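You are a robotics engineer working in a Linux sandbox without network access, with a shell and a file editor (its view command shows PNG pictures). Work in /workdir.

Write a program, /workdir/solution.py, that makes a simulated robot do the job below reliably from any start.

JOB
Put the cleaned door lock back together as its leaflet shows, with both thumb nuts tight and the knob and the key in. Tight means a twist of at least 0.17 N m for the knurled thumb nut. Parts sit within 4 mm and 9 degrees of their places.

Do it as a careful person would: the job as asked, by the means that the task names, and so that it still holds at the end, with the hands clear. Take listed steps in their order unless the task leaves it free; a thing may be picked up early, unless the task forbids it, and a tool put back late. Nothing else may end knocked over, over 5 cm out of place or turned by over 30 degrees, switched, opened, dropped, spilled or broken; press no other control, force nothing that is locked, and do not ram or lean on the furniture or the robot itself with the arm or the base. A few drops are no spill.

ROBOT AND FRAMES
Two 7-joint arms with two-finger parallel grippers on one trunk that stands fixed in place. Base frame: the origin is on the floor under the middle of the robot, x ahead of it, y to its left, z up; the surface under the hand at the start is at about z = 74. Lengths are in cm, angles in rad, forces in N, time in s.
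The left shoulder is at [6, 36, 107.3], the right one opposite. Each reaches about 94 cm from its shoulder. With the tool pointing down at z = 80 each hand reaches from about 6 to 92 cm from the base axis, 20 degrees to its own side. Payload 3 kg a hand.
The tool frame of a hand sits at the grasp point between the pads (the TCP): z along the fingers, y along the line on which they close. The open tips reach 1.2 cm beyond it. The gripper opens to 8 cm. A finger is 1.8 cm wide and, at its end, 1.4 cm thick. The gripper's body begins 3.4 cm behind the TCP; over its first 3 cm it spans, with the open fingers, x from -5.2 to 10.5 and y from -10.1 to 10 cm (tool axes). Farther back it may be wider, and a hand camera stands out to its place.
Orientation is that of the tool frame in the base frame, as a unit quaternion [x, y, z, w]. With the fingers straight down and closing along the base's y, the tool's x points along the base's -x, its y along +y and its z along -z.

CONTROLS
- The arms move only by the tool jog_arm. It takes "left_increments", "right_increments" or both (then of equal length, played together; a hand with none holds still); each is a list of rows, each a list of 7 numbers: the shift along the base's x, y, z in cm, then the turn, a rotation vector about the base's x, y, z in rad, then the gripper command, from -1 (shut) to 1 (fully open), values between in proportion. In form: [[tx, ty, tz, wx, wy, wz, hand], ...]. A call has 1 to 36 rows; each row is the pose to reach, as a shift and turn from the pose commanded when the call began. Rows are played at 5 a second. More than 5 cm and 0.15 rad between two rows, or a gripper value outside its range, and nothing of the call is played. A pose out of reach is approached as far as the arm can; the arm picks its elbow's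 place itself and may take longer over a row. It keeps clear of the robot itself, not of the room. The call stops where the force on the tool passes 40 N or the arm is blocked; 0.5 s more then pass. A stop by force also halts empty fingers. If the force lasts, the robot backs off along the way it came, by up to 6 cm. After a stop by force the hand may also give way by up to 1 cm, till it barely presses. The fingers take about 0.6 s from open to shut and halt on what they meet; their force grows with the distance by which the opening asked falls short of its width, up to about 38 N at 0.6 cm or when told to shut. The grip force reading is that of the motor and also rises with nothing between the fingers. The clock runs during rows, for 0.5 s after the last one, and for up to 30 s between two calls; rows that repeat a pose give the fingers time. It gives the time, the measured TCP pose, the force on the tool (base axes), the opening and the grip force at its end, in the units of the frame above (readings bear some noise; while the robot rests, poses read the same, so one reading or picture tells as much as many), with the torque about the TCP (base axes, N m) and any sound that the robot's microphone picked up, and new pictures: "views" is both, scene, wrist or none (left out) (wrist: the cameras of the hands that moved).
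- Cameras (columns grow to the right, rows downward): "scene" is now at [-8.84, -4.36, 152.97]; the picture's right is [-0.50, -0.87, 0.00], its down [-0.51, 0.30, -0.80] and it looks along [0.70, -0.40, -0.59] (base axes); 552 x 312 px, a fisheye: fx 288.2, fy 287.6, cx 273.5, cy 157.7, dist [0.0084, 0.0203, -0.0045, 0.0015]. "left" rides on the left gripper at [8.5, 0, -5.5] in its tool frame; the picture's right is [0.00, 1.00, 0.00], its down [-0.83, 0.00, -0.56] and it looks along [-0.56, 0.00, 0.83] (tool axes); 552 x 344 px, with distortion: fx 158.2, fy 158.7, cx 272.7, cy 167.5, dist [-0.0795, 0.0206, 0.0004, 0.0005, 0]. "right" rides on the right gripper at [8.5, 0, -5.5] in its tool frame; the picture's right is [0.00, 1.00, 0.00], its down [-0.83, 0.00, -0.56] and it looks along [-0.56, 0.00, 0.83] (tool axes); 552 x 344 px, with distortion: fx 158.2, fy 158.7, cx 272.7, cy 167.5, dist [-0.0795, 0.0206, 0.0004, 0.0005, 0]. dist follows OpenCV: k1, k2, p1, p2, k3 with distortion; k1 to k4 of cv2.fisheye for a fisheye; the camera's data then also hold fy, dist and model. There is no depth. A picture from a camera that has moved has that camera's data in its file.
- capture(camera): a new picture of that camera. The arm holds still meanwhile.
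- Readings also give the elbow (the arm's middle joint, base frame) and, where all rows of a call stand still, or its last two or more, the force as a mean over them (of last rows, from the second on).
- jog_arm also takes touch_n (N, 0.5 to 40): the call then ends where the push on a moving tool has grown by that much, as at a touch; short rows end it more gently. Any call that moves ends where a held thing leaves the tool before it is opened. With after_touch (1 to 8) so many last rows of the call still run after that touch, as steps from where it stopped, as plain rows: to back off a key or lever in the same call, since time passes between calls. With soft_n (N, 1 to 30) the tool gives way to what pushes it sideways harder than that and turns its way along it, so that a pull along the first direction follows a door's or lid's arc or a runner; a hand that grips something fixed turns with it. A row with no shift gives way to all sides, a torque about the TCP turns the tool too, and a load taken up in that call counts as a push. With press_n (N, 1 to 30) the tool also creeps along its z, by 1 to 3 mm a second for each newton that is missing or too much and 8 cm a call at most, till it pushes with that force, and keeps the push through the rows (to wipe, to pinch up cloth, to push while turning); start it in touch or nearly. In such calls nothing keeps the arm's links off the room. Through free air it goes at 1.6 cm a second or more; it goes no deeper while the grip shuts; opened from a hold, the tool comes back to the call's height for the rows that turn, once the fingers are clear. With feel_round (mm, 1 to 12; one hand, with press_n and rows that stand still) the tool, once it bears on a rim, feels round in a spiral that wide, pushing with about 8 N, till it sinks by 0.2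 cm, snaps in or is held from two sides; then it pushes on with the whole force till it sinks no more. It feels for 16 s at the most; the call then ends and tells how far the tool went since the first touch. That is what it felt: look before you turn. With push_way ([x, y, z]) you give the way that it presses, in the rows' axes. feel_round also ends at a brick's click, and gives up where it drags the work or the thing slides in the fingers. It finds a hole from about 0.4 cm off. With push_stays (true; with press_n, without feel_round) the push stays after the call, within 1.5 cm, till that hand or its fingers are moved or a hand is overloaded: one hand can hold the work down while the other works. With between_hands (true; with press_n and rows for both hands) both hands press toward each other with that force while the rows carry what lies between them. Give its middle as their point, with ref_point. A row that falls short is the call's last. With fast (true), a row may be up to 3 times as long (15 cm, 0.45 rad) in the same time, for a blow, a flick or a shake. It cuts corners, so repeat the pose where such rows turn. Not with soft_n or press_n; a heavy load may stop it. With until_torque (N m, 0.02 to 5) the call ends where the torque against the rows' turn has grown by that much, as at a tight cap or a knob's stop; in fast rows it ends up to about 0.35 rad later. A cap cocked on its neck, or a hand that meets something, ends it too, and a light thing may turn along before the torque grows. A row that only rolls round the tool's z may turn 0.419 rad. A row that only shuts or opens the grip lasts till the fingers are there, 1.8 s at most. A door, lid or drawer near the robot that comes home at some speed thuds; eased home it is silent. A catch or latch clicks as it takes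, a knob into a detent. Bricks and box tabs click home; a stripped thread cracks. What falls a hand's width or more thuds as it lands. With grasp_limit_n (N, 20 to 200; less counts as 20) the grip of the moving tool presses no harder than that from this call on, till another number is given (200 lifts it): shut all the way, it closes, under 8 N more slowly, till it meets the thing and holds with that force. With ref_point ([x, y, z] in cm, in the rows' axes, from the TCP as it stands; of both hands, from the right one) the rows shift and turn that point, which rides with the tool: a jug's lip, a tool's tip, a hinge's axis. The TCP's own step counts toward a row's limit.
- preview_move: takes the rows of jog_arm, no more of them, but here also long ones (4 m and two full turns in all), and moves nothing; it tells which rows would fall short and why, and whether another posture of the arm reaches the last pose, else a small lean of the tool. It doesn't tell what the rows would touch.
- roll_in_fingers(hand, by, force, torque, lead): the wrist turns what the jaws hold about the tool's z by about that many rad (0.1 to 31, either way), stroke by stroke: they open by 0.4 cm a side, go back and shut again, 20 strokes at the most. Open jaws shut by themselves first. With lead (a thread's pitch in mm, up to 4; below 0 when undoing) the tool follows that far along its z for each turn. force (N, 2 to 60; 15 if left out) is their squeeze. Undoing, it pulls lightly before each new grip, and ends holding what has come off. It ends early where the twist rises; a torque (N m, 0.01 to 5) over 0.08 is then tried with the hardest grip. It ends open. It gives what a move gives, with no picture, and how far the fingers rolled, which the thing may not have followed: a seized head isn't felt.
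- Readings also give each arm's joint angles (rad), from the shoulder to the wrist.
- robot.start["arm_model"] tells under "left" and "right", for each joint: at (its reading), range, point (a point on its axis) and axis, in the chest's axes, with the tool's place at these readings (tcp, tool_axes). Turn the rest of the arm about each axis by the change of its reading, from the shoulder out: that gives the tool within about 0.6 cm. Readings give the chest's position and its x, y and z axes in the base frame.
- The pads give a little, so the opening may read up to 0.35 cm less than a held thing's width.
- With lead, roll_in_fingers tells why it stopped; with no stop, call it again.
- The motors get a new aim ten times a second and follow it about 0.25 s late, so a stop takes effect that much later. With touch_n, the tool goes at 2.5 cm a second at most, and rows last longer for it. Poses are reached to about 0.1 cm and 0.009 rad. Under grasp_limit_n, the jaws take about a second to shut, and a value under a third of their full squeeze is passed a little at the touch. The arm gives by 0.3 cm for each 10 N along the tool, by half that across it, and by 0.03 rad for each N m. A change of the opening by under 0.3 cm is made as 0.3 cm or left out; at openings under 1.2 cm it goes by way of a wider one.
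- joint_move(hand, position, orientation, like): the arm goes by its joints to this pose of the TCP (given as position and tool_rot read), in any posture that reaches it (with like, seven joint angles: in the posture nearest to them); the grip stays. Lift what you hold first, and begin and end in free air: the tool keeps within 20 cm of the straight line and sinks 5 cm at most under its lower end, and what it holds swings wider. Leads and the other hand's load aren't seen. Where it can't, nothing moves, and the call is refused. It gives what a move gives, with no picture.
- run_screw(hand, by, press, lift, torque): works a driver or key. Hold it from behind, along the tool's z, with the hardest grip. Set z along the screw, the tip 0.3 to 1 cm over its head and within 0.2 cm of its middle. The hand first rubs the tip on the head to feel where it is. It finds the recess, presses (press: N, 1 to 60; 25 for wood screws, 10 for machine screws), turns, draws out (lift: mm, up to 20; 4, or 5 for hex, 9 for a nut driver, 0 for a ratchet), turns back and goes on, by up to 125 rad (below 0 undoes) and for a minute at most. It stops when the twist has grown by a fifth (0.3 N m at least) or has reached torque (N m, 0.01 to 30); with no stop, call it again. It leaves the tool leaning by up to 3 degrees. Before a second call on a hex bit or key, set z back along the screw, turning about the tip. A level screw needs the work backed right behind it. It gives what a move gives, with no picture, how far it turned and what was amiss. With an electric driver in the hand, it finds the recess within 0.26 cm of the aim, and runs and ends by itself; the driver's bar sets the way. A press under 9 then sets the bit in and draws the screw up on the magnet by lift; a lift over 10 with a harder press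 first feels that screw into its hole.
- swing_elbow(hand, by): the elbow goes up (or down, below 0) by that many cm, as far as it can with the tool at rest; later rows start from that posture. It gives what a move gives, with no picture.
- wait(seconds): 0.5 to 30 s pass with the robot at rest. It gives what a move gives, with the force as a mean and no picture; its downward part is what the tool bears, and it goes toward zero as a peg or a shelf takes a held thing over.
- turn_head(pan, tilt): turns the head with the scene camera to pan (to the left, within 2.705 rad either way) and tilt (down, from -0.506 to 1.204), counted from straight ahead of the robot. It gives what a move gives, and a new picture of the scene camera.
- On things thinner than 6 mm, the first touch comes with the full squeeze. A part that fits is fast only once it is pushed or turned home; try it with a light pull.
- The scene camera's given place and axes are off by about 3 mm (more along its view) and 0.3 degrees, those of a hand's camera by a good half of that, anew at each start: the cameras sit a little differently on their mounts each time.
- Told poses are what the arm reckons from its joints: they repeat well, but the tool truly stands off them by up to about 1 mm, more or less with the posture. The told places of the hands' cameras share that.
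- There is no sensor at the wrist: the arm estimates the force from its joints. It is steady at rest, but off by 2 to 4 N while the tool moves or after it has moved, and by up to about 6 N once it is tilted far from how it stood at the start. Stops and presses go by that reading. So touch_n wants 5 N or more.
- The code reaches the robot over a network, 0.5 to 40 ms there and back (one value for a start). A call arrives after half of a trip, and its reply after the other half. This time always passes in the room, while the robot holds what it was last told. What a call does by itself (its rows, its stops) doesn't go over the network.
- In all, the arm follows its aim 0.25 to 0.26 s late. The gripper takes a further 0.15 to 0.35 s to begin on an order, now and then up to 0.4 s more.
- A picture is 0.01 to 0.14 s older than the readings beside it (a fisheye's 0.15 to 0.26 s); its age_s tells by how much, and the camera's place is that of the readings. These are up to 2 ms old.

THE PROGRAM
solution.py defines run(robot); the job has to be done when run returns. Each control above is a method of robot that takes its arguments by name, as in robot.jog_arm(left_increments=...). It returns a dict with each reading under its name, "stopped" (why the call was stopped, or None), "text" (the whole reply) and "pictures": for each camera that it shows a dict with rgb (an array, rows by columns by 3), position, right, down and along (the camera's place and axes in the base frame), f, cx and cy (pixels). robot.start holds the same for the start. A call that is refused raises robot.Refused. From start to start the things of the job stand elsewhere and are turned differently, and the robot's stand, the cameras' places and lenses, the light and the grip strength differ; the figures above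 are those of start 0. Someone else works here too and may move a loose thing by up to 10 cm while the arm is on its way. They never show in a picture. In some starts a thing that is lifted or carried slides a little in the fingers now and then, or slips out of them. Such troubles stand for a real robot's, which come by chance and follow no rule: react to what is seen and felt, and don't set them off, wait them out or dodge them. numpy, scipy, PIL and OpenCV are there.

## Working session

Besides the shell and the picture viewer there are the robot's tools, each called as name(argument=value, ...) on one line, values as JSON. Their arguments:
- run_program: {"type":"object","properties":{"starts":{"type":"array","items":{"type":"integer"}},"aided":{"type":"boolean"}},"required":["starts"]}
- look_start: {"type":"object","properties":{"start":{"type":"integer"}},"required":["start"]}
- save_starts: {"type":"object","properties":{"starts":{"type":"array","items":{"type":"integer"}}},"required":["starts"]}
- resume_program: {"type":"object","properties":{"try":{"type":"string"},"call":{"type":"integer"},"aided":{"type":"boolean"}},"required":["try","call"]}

Start 0 reads:
time_s: 0.0
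left_position: [40.79, 4.6, 104.62]
left_tool_rot: [0.0, 1.0, 0.0, 0.0]
left_contact_force: [0.0, 0.0, 0.0]
left_ft_torque: [-0.01, 0.0, 0.01]
left_width: 7.99
left_grasp_force: 0.1
left_joint angles: [0.609, -0.208, 0.122, 2.37, 0.03, 0.979, 0.71]
left_elbow: [6.59, 34.3, 139.91]
right_position: [43.62, -34.27, 98.86]
right_tool_rot: [0.0, 1.0, 0.0, 0.0]
right_contact_force: [0.0, -0.1, -0.1]
right_ft_torque: [-0.01, -0.02, 0.0]
right_width: 7.99
right_grasp_force: 0.1
right_joint angles: [-0.005, -0.407, 0.054, 2.723, 0.03, 0.826, 0.023]
right_elbow: [1.11, -35.5, 139.61]
chest position: [-0.02, 0.0, 107.3]
chest axes: [[1.0, 0.0, 0.0], [0.0, 1.0, 0.0], [0.0, 0.0, 1.0]]
head pan, tilt: [-0.524, 0.635]
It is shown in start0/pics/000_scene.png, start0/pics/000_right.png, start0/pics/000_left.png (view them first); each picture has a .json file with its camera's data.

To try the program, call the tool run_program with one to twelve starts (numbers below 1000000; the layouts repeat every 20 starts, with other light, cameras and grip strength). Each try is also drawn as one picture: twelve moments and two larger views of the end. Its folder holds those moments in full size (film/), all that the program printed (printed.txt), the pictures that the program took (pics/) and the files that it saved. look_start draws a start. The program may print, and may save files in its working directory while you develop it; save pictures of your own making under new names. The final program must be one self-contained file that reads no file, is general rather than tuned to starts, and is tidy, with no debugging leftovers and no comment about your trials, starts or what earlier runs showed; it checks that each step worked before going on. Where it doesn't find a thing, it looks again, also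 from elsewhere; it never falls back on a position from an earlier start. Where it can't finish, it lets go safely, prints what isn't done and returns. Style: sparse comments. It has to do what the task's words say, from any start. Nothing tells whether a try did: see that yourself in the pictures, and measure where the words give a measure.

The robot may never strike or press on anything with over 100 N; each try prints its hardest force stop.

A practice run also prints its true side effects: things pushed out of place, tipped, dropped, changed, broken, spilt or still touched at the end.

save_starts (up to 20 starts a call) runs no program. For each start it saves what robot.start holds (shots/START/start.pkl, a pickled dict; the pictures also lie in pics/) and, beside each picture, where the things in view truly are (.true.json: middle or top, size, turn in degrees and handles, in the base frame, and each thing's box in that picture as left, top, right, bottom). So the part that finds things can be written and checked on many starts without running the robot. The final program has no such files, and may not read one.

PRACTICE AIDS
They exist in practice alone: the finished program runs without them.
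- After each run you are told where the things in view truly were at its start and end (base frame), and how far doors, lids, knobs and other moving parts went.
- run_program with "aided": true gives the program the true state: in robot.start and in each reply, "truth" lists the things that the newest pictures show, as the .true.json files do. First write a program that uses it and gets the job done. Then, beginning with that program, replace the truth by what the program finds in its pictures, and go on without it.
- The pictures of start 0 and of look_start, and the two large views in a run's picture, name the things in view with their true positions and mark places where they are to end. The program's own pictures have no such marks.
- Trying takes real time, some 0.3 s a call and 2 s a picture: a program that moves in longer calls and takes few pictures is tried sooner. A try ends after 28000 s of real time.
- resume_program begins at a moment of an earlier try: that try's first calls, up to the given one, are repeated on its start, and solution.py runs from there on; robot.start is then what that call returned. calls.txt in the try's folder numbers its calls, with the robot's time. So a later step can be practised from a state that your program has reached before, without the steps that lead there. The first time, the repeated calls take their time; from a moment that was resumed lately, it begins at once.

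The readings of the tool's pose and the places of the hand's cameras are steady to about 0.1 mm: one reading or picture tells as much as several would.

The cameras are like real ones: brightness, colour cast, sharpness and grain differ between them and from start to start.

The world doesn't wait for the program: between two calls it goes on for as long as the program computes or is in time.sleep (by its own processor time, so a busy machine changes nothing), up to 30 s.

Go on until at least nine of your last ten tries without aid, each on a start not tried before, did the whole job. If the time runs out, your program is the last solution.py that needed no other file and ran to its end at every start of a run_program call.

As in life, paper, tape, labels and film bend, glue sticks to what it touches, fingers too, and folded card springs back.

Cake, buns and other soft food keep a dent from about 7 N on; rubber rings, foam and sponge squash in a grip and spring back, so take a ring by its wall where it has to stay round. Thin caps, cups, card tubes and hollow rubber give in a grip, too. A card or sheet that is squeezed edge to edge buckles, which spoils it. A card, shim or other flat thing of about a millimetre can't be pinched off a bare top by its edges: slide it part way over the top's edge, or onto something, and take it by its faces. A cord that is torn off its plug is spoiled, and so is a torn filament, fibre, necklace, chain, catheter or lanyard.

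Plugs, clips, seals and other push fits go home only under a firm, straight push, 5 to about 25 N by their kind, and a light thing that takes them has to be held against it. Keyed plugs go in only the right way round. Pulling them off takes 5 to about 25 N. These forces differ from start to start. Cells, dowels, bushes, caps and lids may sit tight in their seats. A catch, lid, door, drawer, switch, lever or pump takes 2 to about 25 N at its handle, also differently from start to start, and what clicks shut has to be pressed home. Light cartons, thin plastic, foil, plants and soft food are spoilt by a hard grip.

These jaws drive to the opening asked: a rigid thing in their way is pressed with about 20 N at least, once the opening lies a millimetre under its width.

```bash
cd /workdir; ls -laR . | head -50; cat start0/pics/*.json; nproc; free -g; python3 -c "import cv2, scipy, numpy; print(cv2.__version__, scipy.__version__, numpy.__version__)"
```

```text
.:
total 16
drwxr-xr-x  4 agent agent 4096 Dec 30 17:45 .
drwxr-xr-x 22 root  root  4096 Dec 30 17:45 ..
drwxr-xr-x  2 agent agent 4096 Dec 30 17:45 pics
drwxr-xr-x  3 agent agent 4096 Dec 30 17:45 start0

./pics:
total 8
drwxr-xr-x 2 agent agent 4096 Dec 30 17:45 .
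drwxr-xr-x 4 agent agent 4096 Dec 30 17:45 ..

./start0:
total 12
drwxr-xr-x 3 agent agent 4096 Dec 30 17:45 .
drwxr-xr-x 4 agent agent 4096 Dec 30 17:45 ..
drwxr-xr-x 2 agent agent 4096 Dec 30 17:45 pics

./start0/pics:
total 796
drwxr-xr-x 2 agent agent   4096 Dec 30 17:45 .
drwxr-xr-x 3 agent agent   4096 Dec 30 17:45 ..
-rw-r--r-- 1 agent agent    271 Jan  1  1970 000_left.json
-rw-r--r-- 1 agent agent 258474 Jan  1  1970 000_left.png
-rw-r--r-- 1 agent agent    269 Jan  1  1970 000_right.json
-rw-r--r-- 1 agent agent 250375 Jan  1  1970 000_right.png
-rw-r--r-- 1 agent agent    273 Jan  1  1970 000_scene.json
-rw-r--r-- 1 agent agent 277271 Jan  1  1970 000_scene.png
{"position": [32.31, 4.75, 110.17], "right": [-0.0005, 1.0, -0.0002], "down": [0.8268, 0.0005, 0.5625], "along": [0.5625, 0.0002, -0.8268], "f": 158.2, "cx": 272.7, "cy": 167.5, "fy": 158.7, "dist": [-0.0795, 0.0206, 0.0004, 0.0005, 0], "model": "radial", "age_s": 0.099}{"position": [35.21, -34.23, 104.3], "right": [-0.0009, 1.0, -0.0], "down": [0.8274, 0.0008, 0.5615], "along": [0.5615, 0.0005, -0.8275], "f": 158.2, "cx": 272.7, "cy": 167.5, "fy": 158.7, "dist": [-0.0795, 0.0206, 0.0004, 0.0005, 0], "model": "radial", "age_s": 0.088}{"position": [-8.84, -4.36, 152.97], "right": [-0.4993, -0.8664, 0.0], "down": [-0.5141, 0.2963, -0.8049], "along": [0.6974, -0.4019, -0.5934], "f": 288.2, "cx": 273.5, "cy": 157.7, "fy": 287.6, "dist": [0.0084, 0.0203, -0.0045, 0.0015], "model": "fisheye", "age_s": 0.191}2
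               total        used        free      shared  buff/cache   available
Mem:               3           0           3           0           0           3
Swap:              0           0           0
4.12.0 1.16.1 2.3.5
```

View /workdir/start0/pics/000_scene.png

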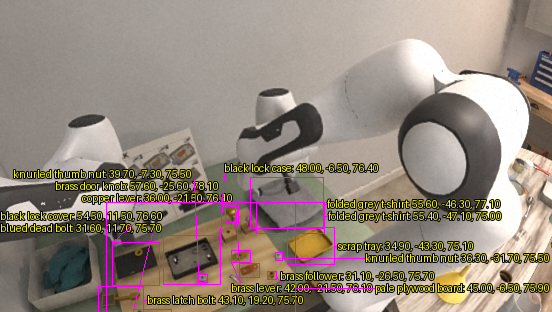

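View /workdir/start0/pics/000_right.png

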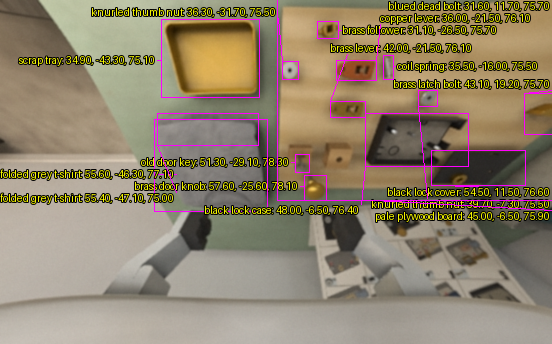

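View /workdir/start0/pics/000_left.png

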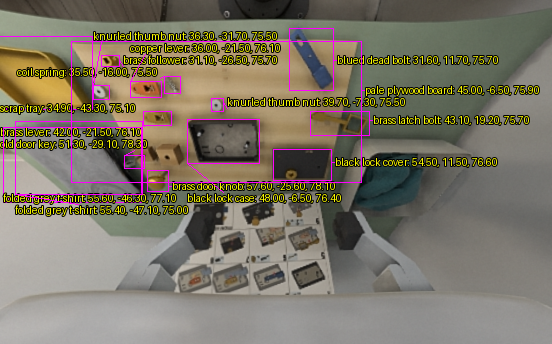

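save_starts(starts=[0,1,2,3,4,5,6,7,8,9,10,11,12,13,14,15,16,17,18,19])

```text
shots/0: start.pkl, pics/000_scene.true.json, pics/000_right.true.json, pics/000_left.true.json
shots/1: start.pkl, pics/000_scene.true.json, pics/000_right.true.json, pics/000_left.true.json
shots/2: start.pkl, pics/000_scene.true.json, pics/000_right.true.json, pics/000_left.true.json
shots/3: start.pkl, pics/000_scene.true.json, pics/000_right.true.json, pics/000_left.true.json
shots/4: start.pkl, pics/000_scene.true.json, pics/000_right.true.json, pics/000_left.true.json
shots/5: start.pkl, pics/000_scene.true.json, pics/000_right.true.json, pics/000_left.true.json
shots/6: start.pkl, pics/000_scene.true.json, pics/000_right.true.json, pics/000_left.true.json
shots/7: start.pkl, pics/000_scene.true.json, pics/000_right.true.json, pics/000_left.true.json
shots/8: start.pkl, pics/000_scene.true.json, pics/000_right.true.json, pics/000_left.true.json
shots/9: start.pkl, pics/000_scene.true.json, pics/000_right.true.json, pics/000_left.true.json
shots/10: start.pkl, pics/000_scene.true.json, pics/000_right.true.json, pics/000_left.true.json
shots/11: start.pkl, pics/000_scene.true.json, pics/000_right.true.json, pics/000_left.true.json
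shots/12: start.pkl, pics/000_scene.true.json, pics/000_right.true.json, pics/000_left.true.json
shots/13: start.pkl, pics/000_scene.true.json, pics/000_right.true.json, pics/000_left.true.json
shots/14: start.pkl, pics/000_scene.true.json, pics/000_right.true.json, pics/000_left.true.json
shots/15: start.pkl, pics/000_scene.true.json, pics/000_right.true.json, pics/000_left.true.json
shots/16: start.pkl, pics/000_scene.true.json, pics/000_right.true.json, pics/000_left.true.json
shots/17: start.pkl, pics/000_scene.true.json, pics/000_right.true.json, pics/000_left.true.json
shots/18: start.pkl, pics/000_scene.true.json, pics/000_right.true.json, pics/000_left.true.json
shots/19: start.pkl, pics/000_scene.true.json, pics/000_right.true.json, pics/000_left.true.json
```

look_start(start=1)

```text
time_s: 0.0
left_position: [60.28, 14.7, 99.69]
left_tool_rot: [0.001, 1.0, 0.0, -0.001]
left_contact_force: [0.0, 0.0, 0.0]
left_ft_torque: [0.0, -0.01, 0.0]
left_width: 8.0
left_grasp_force: 0.1
left_joint angles: [0.295, 0.183, 0.082, 2.032, -0.017, 0.929, 0.386]
left_elbow: [19.12, 31.32, 136.91]
right_position: [47.01, -31.86, 104.25]
right_tool_rot: [0.0, 1.0, 0.0, 0.0]
right_contact_force: [0.0, 0.1, 0.0]
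right_ft_torque: [-0.01, 0.01, 0.0]
right_width: 8.0
right_grasp_force: 0.0
right_joint angles: [0.016, -0.379, 0.082, 2.545, 0.037, 0.972, 0.072]
right_elbow: [2.0, -35.4, 139.69]
chest position: [-0.02, 0.0, 107.32]
chest axes: [[1.0, -0.0002, 0.0], [0.0002, 1.0, 0.0], [0.0, 0.0, 1.0]]
head pan, tilt: [-0.195, 0.815]
pictures: runs/002_start1/pics/000_scene.png, runs/002_start1/pics/000_right.png, runs/002_start1/pics/000_left.png
```

```bash
cd /workdir; ls -R shots/0 runs; cat shots/0/pics/000_left.true.json; echo; python3 -c "
import pickle
s=pickle.load(open('shots/0/start.pkl','rb'))
for k,v in s.items():
    if k=='pictures':
        for c,p in v.items(): print(c,{a:(b if a!='rgb' else b.shape) for a,b in p.items()})
    else: print(k,v)
"
```

```text
runs:
002_start1

runs/002_start1:
pics

runs/002_start1/pics:
000_left.json
000_left.png
000_right.json
000_right.png
000_scene.json
000_scene.png

shots/0:
pics
start.pkl

shots/0/pics:
000_left.json
000_left.png
000_left.true.json
000_right.json
000_right.png
000_right.true.json
000_scene.json
000_scene.png
000_scene.true.json
{"time_s": 0.0, "things": [{"name": "brass latch bolt", "centre": [43.1, 19.2, 75.7], "size": [12.8, 4.0, 1.6], "yaw": 78.0, "tilt": 0, "foot_top_z": [74.9, 76.5], "box": [310, 111, 369, 135]}, {"name": "brass follower", "centre": [31.1, -26.5, 75.7], "size": [1.7, 2.8, 1.6], "yaw": 13.0, "tilt": 0, "foot_top_z": [74.9, 76.5], "box": [101, 55, 119, 66]}, {"name": "coil spring", "centre": [35.5, -16.0, 75.5], "size": [3.0, 1.2, 1.2], "yaw": -153.0, "tilt": 0, "foot_top_z": [74.9, 76.1], "box": [164, 76, 180, 93]}, {"name": "blued dead bolt", "centre": [31.6, 11.7, 75.7], "size": [11.0, 2.6, 1.6], "yaw": -140.0, "tilt": 0, "foot_top_z": [74.9, 76.5], "box": [289, 28, 333, 90]}, {"name": "brass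 lever", "centre": [42.0, -21.5, 76.1], "size": [5.8, 2.6, 0.4], "yaw": -90.0, "tilt": 0, "foot_top_z": [75.9, 76.3], "box": [143, 111, 171, 125]}, {"name": "copper lever", "centre": [36.0, -21.5, 76.1], "size": [5.8, 2.6, 0.4], "yaw": -90.0, "tilt": 0, "foot_top_z": [75.9, 76.3], "box": [130, 81, 161, 97]}, {"name": "black lock cover", "centre": [54.5, 11.5, 76.6], "size": [14.1, 9.1, 1.4], "yaw": -90.0, "tilt": 0, "foot_top_z": [75.9, 77.3], "box": [273, 149, 331, 180]}, {"name": "brass door knob", "centre": [57.6, -25.6, 78.1], "size": [4.4, 4.4, 6.4], "yaw": -141.0, "tilt": 0, "foot_top_z": [74.9, 81.3], "box": [147, 170, 168, 191]}, {"name": "old door key", "centre": [51.3, -29.1, 78.3], "size": [2.5, 0.6, 6.8], "yaw": -90.0, "tilt": 0, "foot_top_z": [74.9, 81.7], "box": [124, 155, 144, 168]}, {"name": "knurled thumb nut", "centre": [39.7, -7.3, 75.5], "size": [2.4, 2.4, 1.3], "yaw": -69.0, "tilt": 0, "foot_top_z": [74.9, 76.2], "box": [211, 98, 223, 111]}, {"name": "knurled thumb nut", "centre": [36.3, -31.7, 75.5], "size": [2.4, 2.4, 1.3], "yaw": -105.0, "tilt": 0, "foot_top_z": [74.9, 76.2], "box": [93, 85, 109, 99]}, {"name": "scrap tray", "centre": [34.9, -43.3, 75.1], "size": [13.0, 9.6, 2.2], "yaw": -90.0, "tilt": 0, "foot_top_z": [74.0, 76.2], "box": [-62, 36, 92, 109]}, {"name": "folded grey t-shirt", "centre": [55.6, -46.3, 77.1], "size": [21.5, 24.4, 2.1], "yaw": -89.0, "tilt": 0, "foot_top_z": [76.1, 78.1], "box": [3, 127, 141, 202]}, {"name": "folded grey t-shirt", "centre": [55.4, -47.1, 75.0], "size": [21.5, 24.4, 2.1], "yaw": -91.0, "tilt": 0, "foot_top_z": [73.8, 76.2], "box": [15, 121, 142, 194]}, {"name": "black lock case", "centre": [48.0, -6.5, 76.4], "size": [15.0, 10.0, 3.0], "yaw": -90.0, "tilt": 0, "foot_top_z": [74.9, 77.9], "box": [187, 119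, 259, 163]}, {"name": "pale plywood board", "centre": [45.0, -6.5, 75.9], "size": [53.0, 33.0, 3.9], "yaw": -90.0, "tilt": 0, "foot_top_z": [74.0, 77.9], "box": [71, 41, 361, 182]}]}
stopped None
text time_s: 0.0
left_position: [40.79, 4.6, 104.62]
left_tool_rot: [0.0, 1.0, 0.0, 0.0]
left_contact_force: [0.0, 0.0, 0.0]
left_ft_torque: [-0.01, 0.0, 0.01]
left_width: 7.99
left_grasp_force: 0.1
left_joint angles: [0.609, -0.208, 0.122, 2.37, 0.03, 0.979, 0.71]
left_elbow: [6.59, 34.3, 139.91]
right_position: [43.62, -34.27, 98.86]
right_tool_rot: [0.0, 1.0, 0.0, 0.0]
right_contact_force: [0.0, -0.1, -0.1]
right_ft_torque: [-0.01, -0.02, 0.0]
right_width: 7.99
right_grasp_force: 0.1
right_joint angles: [-0.005, -0.407, 0.054, 2.723, 0.03, 0.826, 0.023]
right_elbow: [1.11, -35.5, 139.61]
chest position: [-0.02, 0.0, 107.3]
chest axes: [[1.0, 0.0, 0.0], [0.0, 1.0, 0.0], [0.0, 0.0, 1.0]]
head pan, tilt: [-0.524, 0.635]
time_s 0.0
left_position [40.79, 4.6, 104.62]
left_tool_rot [0.0, 1.0, 0.0, 0.0]
left_contact_force [0.0, 0.0, 0.0]
left_ft_torque [-0.01, 0.0, 0.01]
left_width 7.99
left_grasp_force 0.1
left_joint angles [0.609, -0.208, 0.122, 2.37, 0.03, 0.979, 0.71]
left_elbow [6.59, 34.3, 139.91]
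right_position [43.62, -34.27, 98.86]
right_tool_rot [0.0, 1.0, 0.0, 0.0]
right_contact_force [0.0, -0.1, -0.1]
right_ft_torque [-0.01, -0.02, 0.0]
right_width 7.99
right_grasp_force 0.1
right_joint angles [-0.005, -0.407, 0.054, 2.723, 0.03, 0.826, 0.023]
right_elbow [1.11, -35.5, 139.61]
chest position [-0.02, 0.0, 107.3]
chest axes [[1.0, 0.0, 0.0], [0.0, 1.0, 0.0], [0.0, 0.0, 1.0]]
head pan, tilt [-0.524, 0.635]
scene {'position': array([ -8.84,  -4.36, 152.97]), 'right': array([-0.4993, -0.8664,  0.    ]), 'down': array([-0.5141,  0.2963, -0.8049]), 'along': array([ 0.6974, -0.4019, -0.5934]), 'f': 288.2, 'cx': 273.5, 'cy': 157.7, 'fy': 287.6, 'dist': array([ 0.0084,  0.0203, -0.0045,  0.0015]), 'model': 'fisheye', 'age_s': 0.191, 'rgb': (312, 552, 3)}
right {'position': array([ 35.21, -34.23, 104.3 ]), 'right': array([-9.e-04,  1.e+00, -0.e+00]), 'down': array([8.274e-01, 8.000e-04, 5.615e-01]), 'along': array([ 5.615e-01,  5.000e-04, -8.275e-01]), 'f': 158.2, 'cx': 272.7, 'cy': 167.5, 'fy': 158.7, 'dist': array([-0.0795,  0.0206,  0.0004,  0.0005,  0.    ]), 'model': 'radial', 'age_s': 0.088, 'rgb': (344, 552, 3)}
left {'position': array([ 32.31,   4.75, 110.17]), 'right': array([-5.e-04,  1.e+00, -2.e-04]), 'down': array([8.268e-01, 5.000e-04, 5.625e-01]), 'along': array([ 5.625e-01,  2.000e-04, -8.268e-01]), 'f': 158.2, 'cx': 272.7, 'cy': 167.5, 'fy': 158.7, 'dist': array([-0.0795,  0.0206,  0.0004,  0.0005,  0.    ]), 'model': 'radial', 'age_s': 0.099, 'rgb': (344, 552, 3)}
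arm_model {'left': {'at': [0.60842, -0.20787, 0.12182, 2.36963, 0.02985, 0.97826, 0.71122], 'range': [[-2.86234, 2.86234], [-1.72788, 1.72788], [-2.86234, 2.86234], [0.10472, 3.03687], [-2.86234, 2.86234], [-0.57596, 3.12414], [-3.64774, 2.07694]], 'point': [[6.0, 36.0, 0.0], [6.0, 36.0, 0.0], [0.65, 39.73, 30.92], [6.65, 34.33, 32.61], [34.12, 10.35, 18.01], [34.12, 10.35, 18.01], [40.79, 4.61, 7.32]], 'axis': [[0.0, 0.0, -1.0], [0.5716, 0.8205, 0.0], [0.1694, -0.118, -0.9785], [0.6649, 0.7465, 0.0251], [-0.6288, 0.5413, 0.5583], [0.6526, 0.7577, 0.0003], [-0.0004, -0.0001, 1.0]], 'slides': [False, False, False, False, False, False, False], 'tcp': [40.8, 4.61, -2.68], 'tool_axes': [[-1.0, -0.0002, -0.0004], [-0.0002, 1.0, 0.0001], [0.0004, 0.0001, -1.0]]}, 'right': {'at': [-0.00576, -0.40666, 0.05393, 2.72359, 0.0295, 0.82502, 0.02339], 'range': [[-2.86234, 2.86234], [-1.72788, 1.72788], [-2.86234, 2.86234], [0.10472, 3.03687], [-2.86234, 2.86234], [-0.57596, 3.12414], [-3.64774, 2.07694]], 'point': [[6.0, -36.0, 0.0], [6.0, -36.0, 0.0], [-6.5, -35.93, 29.02], [1.07, -35.53, 32.28], [34.85, -34.48, 12.26], [34.85, -34.48, 12.26], [43.64, -34.26, 1.56]], 'axis': [[0.0, 0.0, 1.0], [0.0057, 1.0, 0.0], [-0.3955, 0.0023, 0.9185], [-0.0437, 0.9988, -0.0213], [0.7339, 0.0177, -0.679], [-0.0237, 0.9997, 0.0003], [-0.0006, 0.0003, -1.0]], 'slides': [False, False, False, False, False, False, False], 'tcp': [43.63, -34.26, -8.44], 'tool_axes': [[-1.0, -0.0004, 0.0006], [-0.0004, 1.0, 0.0003], [-0.0006, 0.0003, -1.0]]}}
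```

View /workdir/runs/002_start1/pics/000_scene.png

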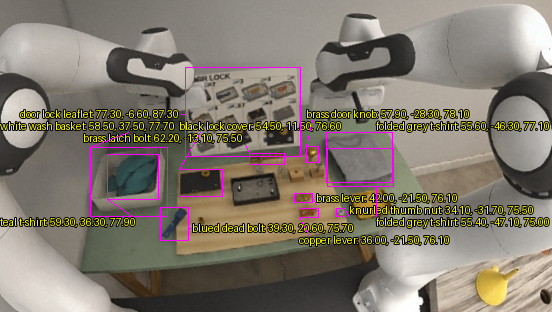

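```bash
cd /workdir; mkdir -p dev tmp; cat > dev/tab.py <<'E'
import json,glob,pickle
from collections import defaultdict
for s in range(20):
    T={}
    for c in ['scene','left','right']:
        for t in json.load(open(f'shots/{s}/pics/000_{c}.true.json'))['things']:
            T[(t['name'],tuple(t['centre']))]=t
    st=pickle.load(open(f'shots/{s}/start.pkl','rb'))
    print('== start',s,st['left_position'],st['right_position'],st['head pan, tilt'],st['chest position'],st['chest axes'][0])
    for k,t in sorted(T.items()):
        print('   ',t['name'],t['centre'],t['size'],t['yaw'],t['tilt'],t['foot_top_z'],{a:b for a,b in t.items() if a not in('name','centre','size','yaw','tilt','foot_top_z','box')})
E
python3 dev/tab.py | head -150
python3 -c "
import cv2
for s in [1]:
  im=cv2.imread(f'shots/{s}/pics/000_scene.png'); cv2.imwrite('tmp/a.png',cv2.resize(im[50:280,70:420],None,fx=4,fy=4,interpolation=cv2.INTER_CUBIC))
"
```

```text
== start 0 [40.79, 4.6, 104.62] [43.62, -34.27, 98.86] [-0.524, 0.635] [-0.02, 0.0, 107.3] [1.0, 0.0, 0.0]
    black lock case [48.0, -6.5, 76.4] [15.0, 10.0, 3.0] -90.0 0 [74.9, 77.9] {}
    black lock cover [54.5, 11.5, 76.6] [14.1, 9.1, 1.4] -90.0 0 [75.9, 77.3] {}
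    blued dead bolt [31.6, 11.7, 75.7] [11.0, 2.6, 1.6] -140.0 0 [74.9, 76.5] {}
    brass door knob [57.6, -25.6, 78.1] [4.4, 4.4, 6.4] -141.0 0 [74.9, 81.3] {}
    brass follower [31.1, -26.5, 75.7] [1.7, 2.8, 1.6] 13.0 0 [74.9, 76.5] {}
    brass latch bolt [43.1, 19.2, 75.7] [12.8, 4.0, 1.6] 78.0 0 [74.9, 76.5] {}
    brass lever [42.0, -21.5, 76.1] [5.8, 2.6, 0.4] -90.0 0 [75.9, 76.3] {}
    coil spring [35.5, -16.0, 75.5] [3.0, 1.2, 1.2] -153.0 0 [74.9, 76.1] {}
    copper lever [36.0, -21.5, 76.1] [5.8, 2.6, 0.4] -90.0 0 [75.9, 76.3] {}
    folded grey t-shirt [55.4, -47.1, 75.0] [21.5, 24.4, 2.1] -91.0 0 [73.8, 76.2] {}
    folded grey t-shirt [55.6, -46.3, 77.1] [21.5, 24.4, 2.1] -89.0 0 [76.1, 78.1] {}
    knurled thumb nut [36.3, -31.7, 75.5] [2.4, 2.4, 1.3] -105.0 0 [74.9, 76.2] {}
    knurled thumb nut [39.7, -7.3, 75.5] [2.4, 2.4, 1.3] -69.0 0 [74.9, 76.2] {}
    old door key [51.3, -29.1, 78.3] [2.5, 0.6, 6.8] -90.0 0 [74.9, 81.7] {}
    pale plywood board [45.0, -6.5, 75.9] [53.0, 33.0, 3.9] -90.0 0 [74.0, 77.9] {}
    scrap tray [34.9, -43.3, 75.1] [13.0, 9.6, 2.2] -90.0 0 [74.0, 76.2] {}
== start 1 [60.28, 14.7, 99.69] [47.01, -31.86, 104.25] [-0.195, 0.815] [-0.02, 0.0, 107.32] [1.0, -0.0002, 0.0]
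    black lock cover [54.5, 11.5, 76.6] [14.1, 9.1, 1.4] -90.0 0 [75.9, 77.3] {}
    blued dead bolt [39.3, 20.6, 75.7] [11.0, 2.6, 1.6] 143.0 0 [74.9, 76.5] {}
    brass door knob [57.9, -28.3, 78.1] [4.4, 4.4, 6.4] -20.0 0 [74.9, 81.3] {}
    brass follower [39.0, 11.7, 75.7] [1.7, 2.8, 1.6] 123.0 0 [74.9, 76.5] {}
    brass latch bolt [62.2, -13.1, 75.5] [12.8, 4.0, 1.6] 90.0 21 [74.0, 77.0] {}
    brass lever [42.0, -21.5, 76.1] [5.8, 2.6, 0.4] -90.0 0 [75.9, 76.3] {}
    coil spring [55.3, -16.5, 75.5] [3.0, 1.2, 1.2] -27.0 0 [74.9, 76.1] {}
    copper lever [36.0, -21.5, 76.1] [5.8, 2.6, 0.4] -90.0 0 [75.9, 76.3] {}
    door lock leaflet [77.3, -6.6, 87.3] [42.0, 19.3, 26.5] -92.0 0 [74.0, 100.5] {}
    folded grey t-shirt [55.4, -47.1, 75.0] [21.5, 24.4, 2.1] -91.0 0 [73.8, 76.2] {}
    folded grey t-shirt [55.6, -46.3, 77.1] [21.5, 24.4, 2.1] -89.0 0 [76.1, 78.1] {}
    knurled thumb nut [34.1, -31.7, 75.5] [2.4, 2.4, 1.3] -11.0 0 [74.9, 76.2] {}
    knurled thumb nut [56.7, -9.6, 75.5] [2.4, 2.4, 1.3] -171.0 0 [74.9, 76.2] {}
    old door key [51.2, -29.1, 78.3] [2.5, 0.6, 6.8] -90.0 0 [74.9, 81.7] {}Traceback (most recent call last):
  File "/workdir/dev/tab.py", line 11, in <module>
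    print('   ',t['name'],t['centre'],t['size'],t['yaw'],t['tilt'],t['foot_top_z'],{a:b for a,b in t.items() if a not in('name','centre','size','yaw','tilt','foot_top_z','box')})
                                      ~^^^^^^^^
KeyError: 'size'
```

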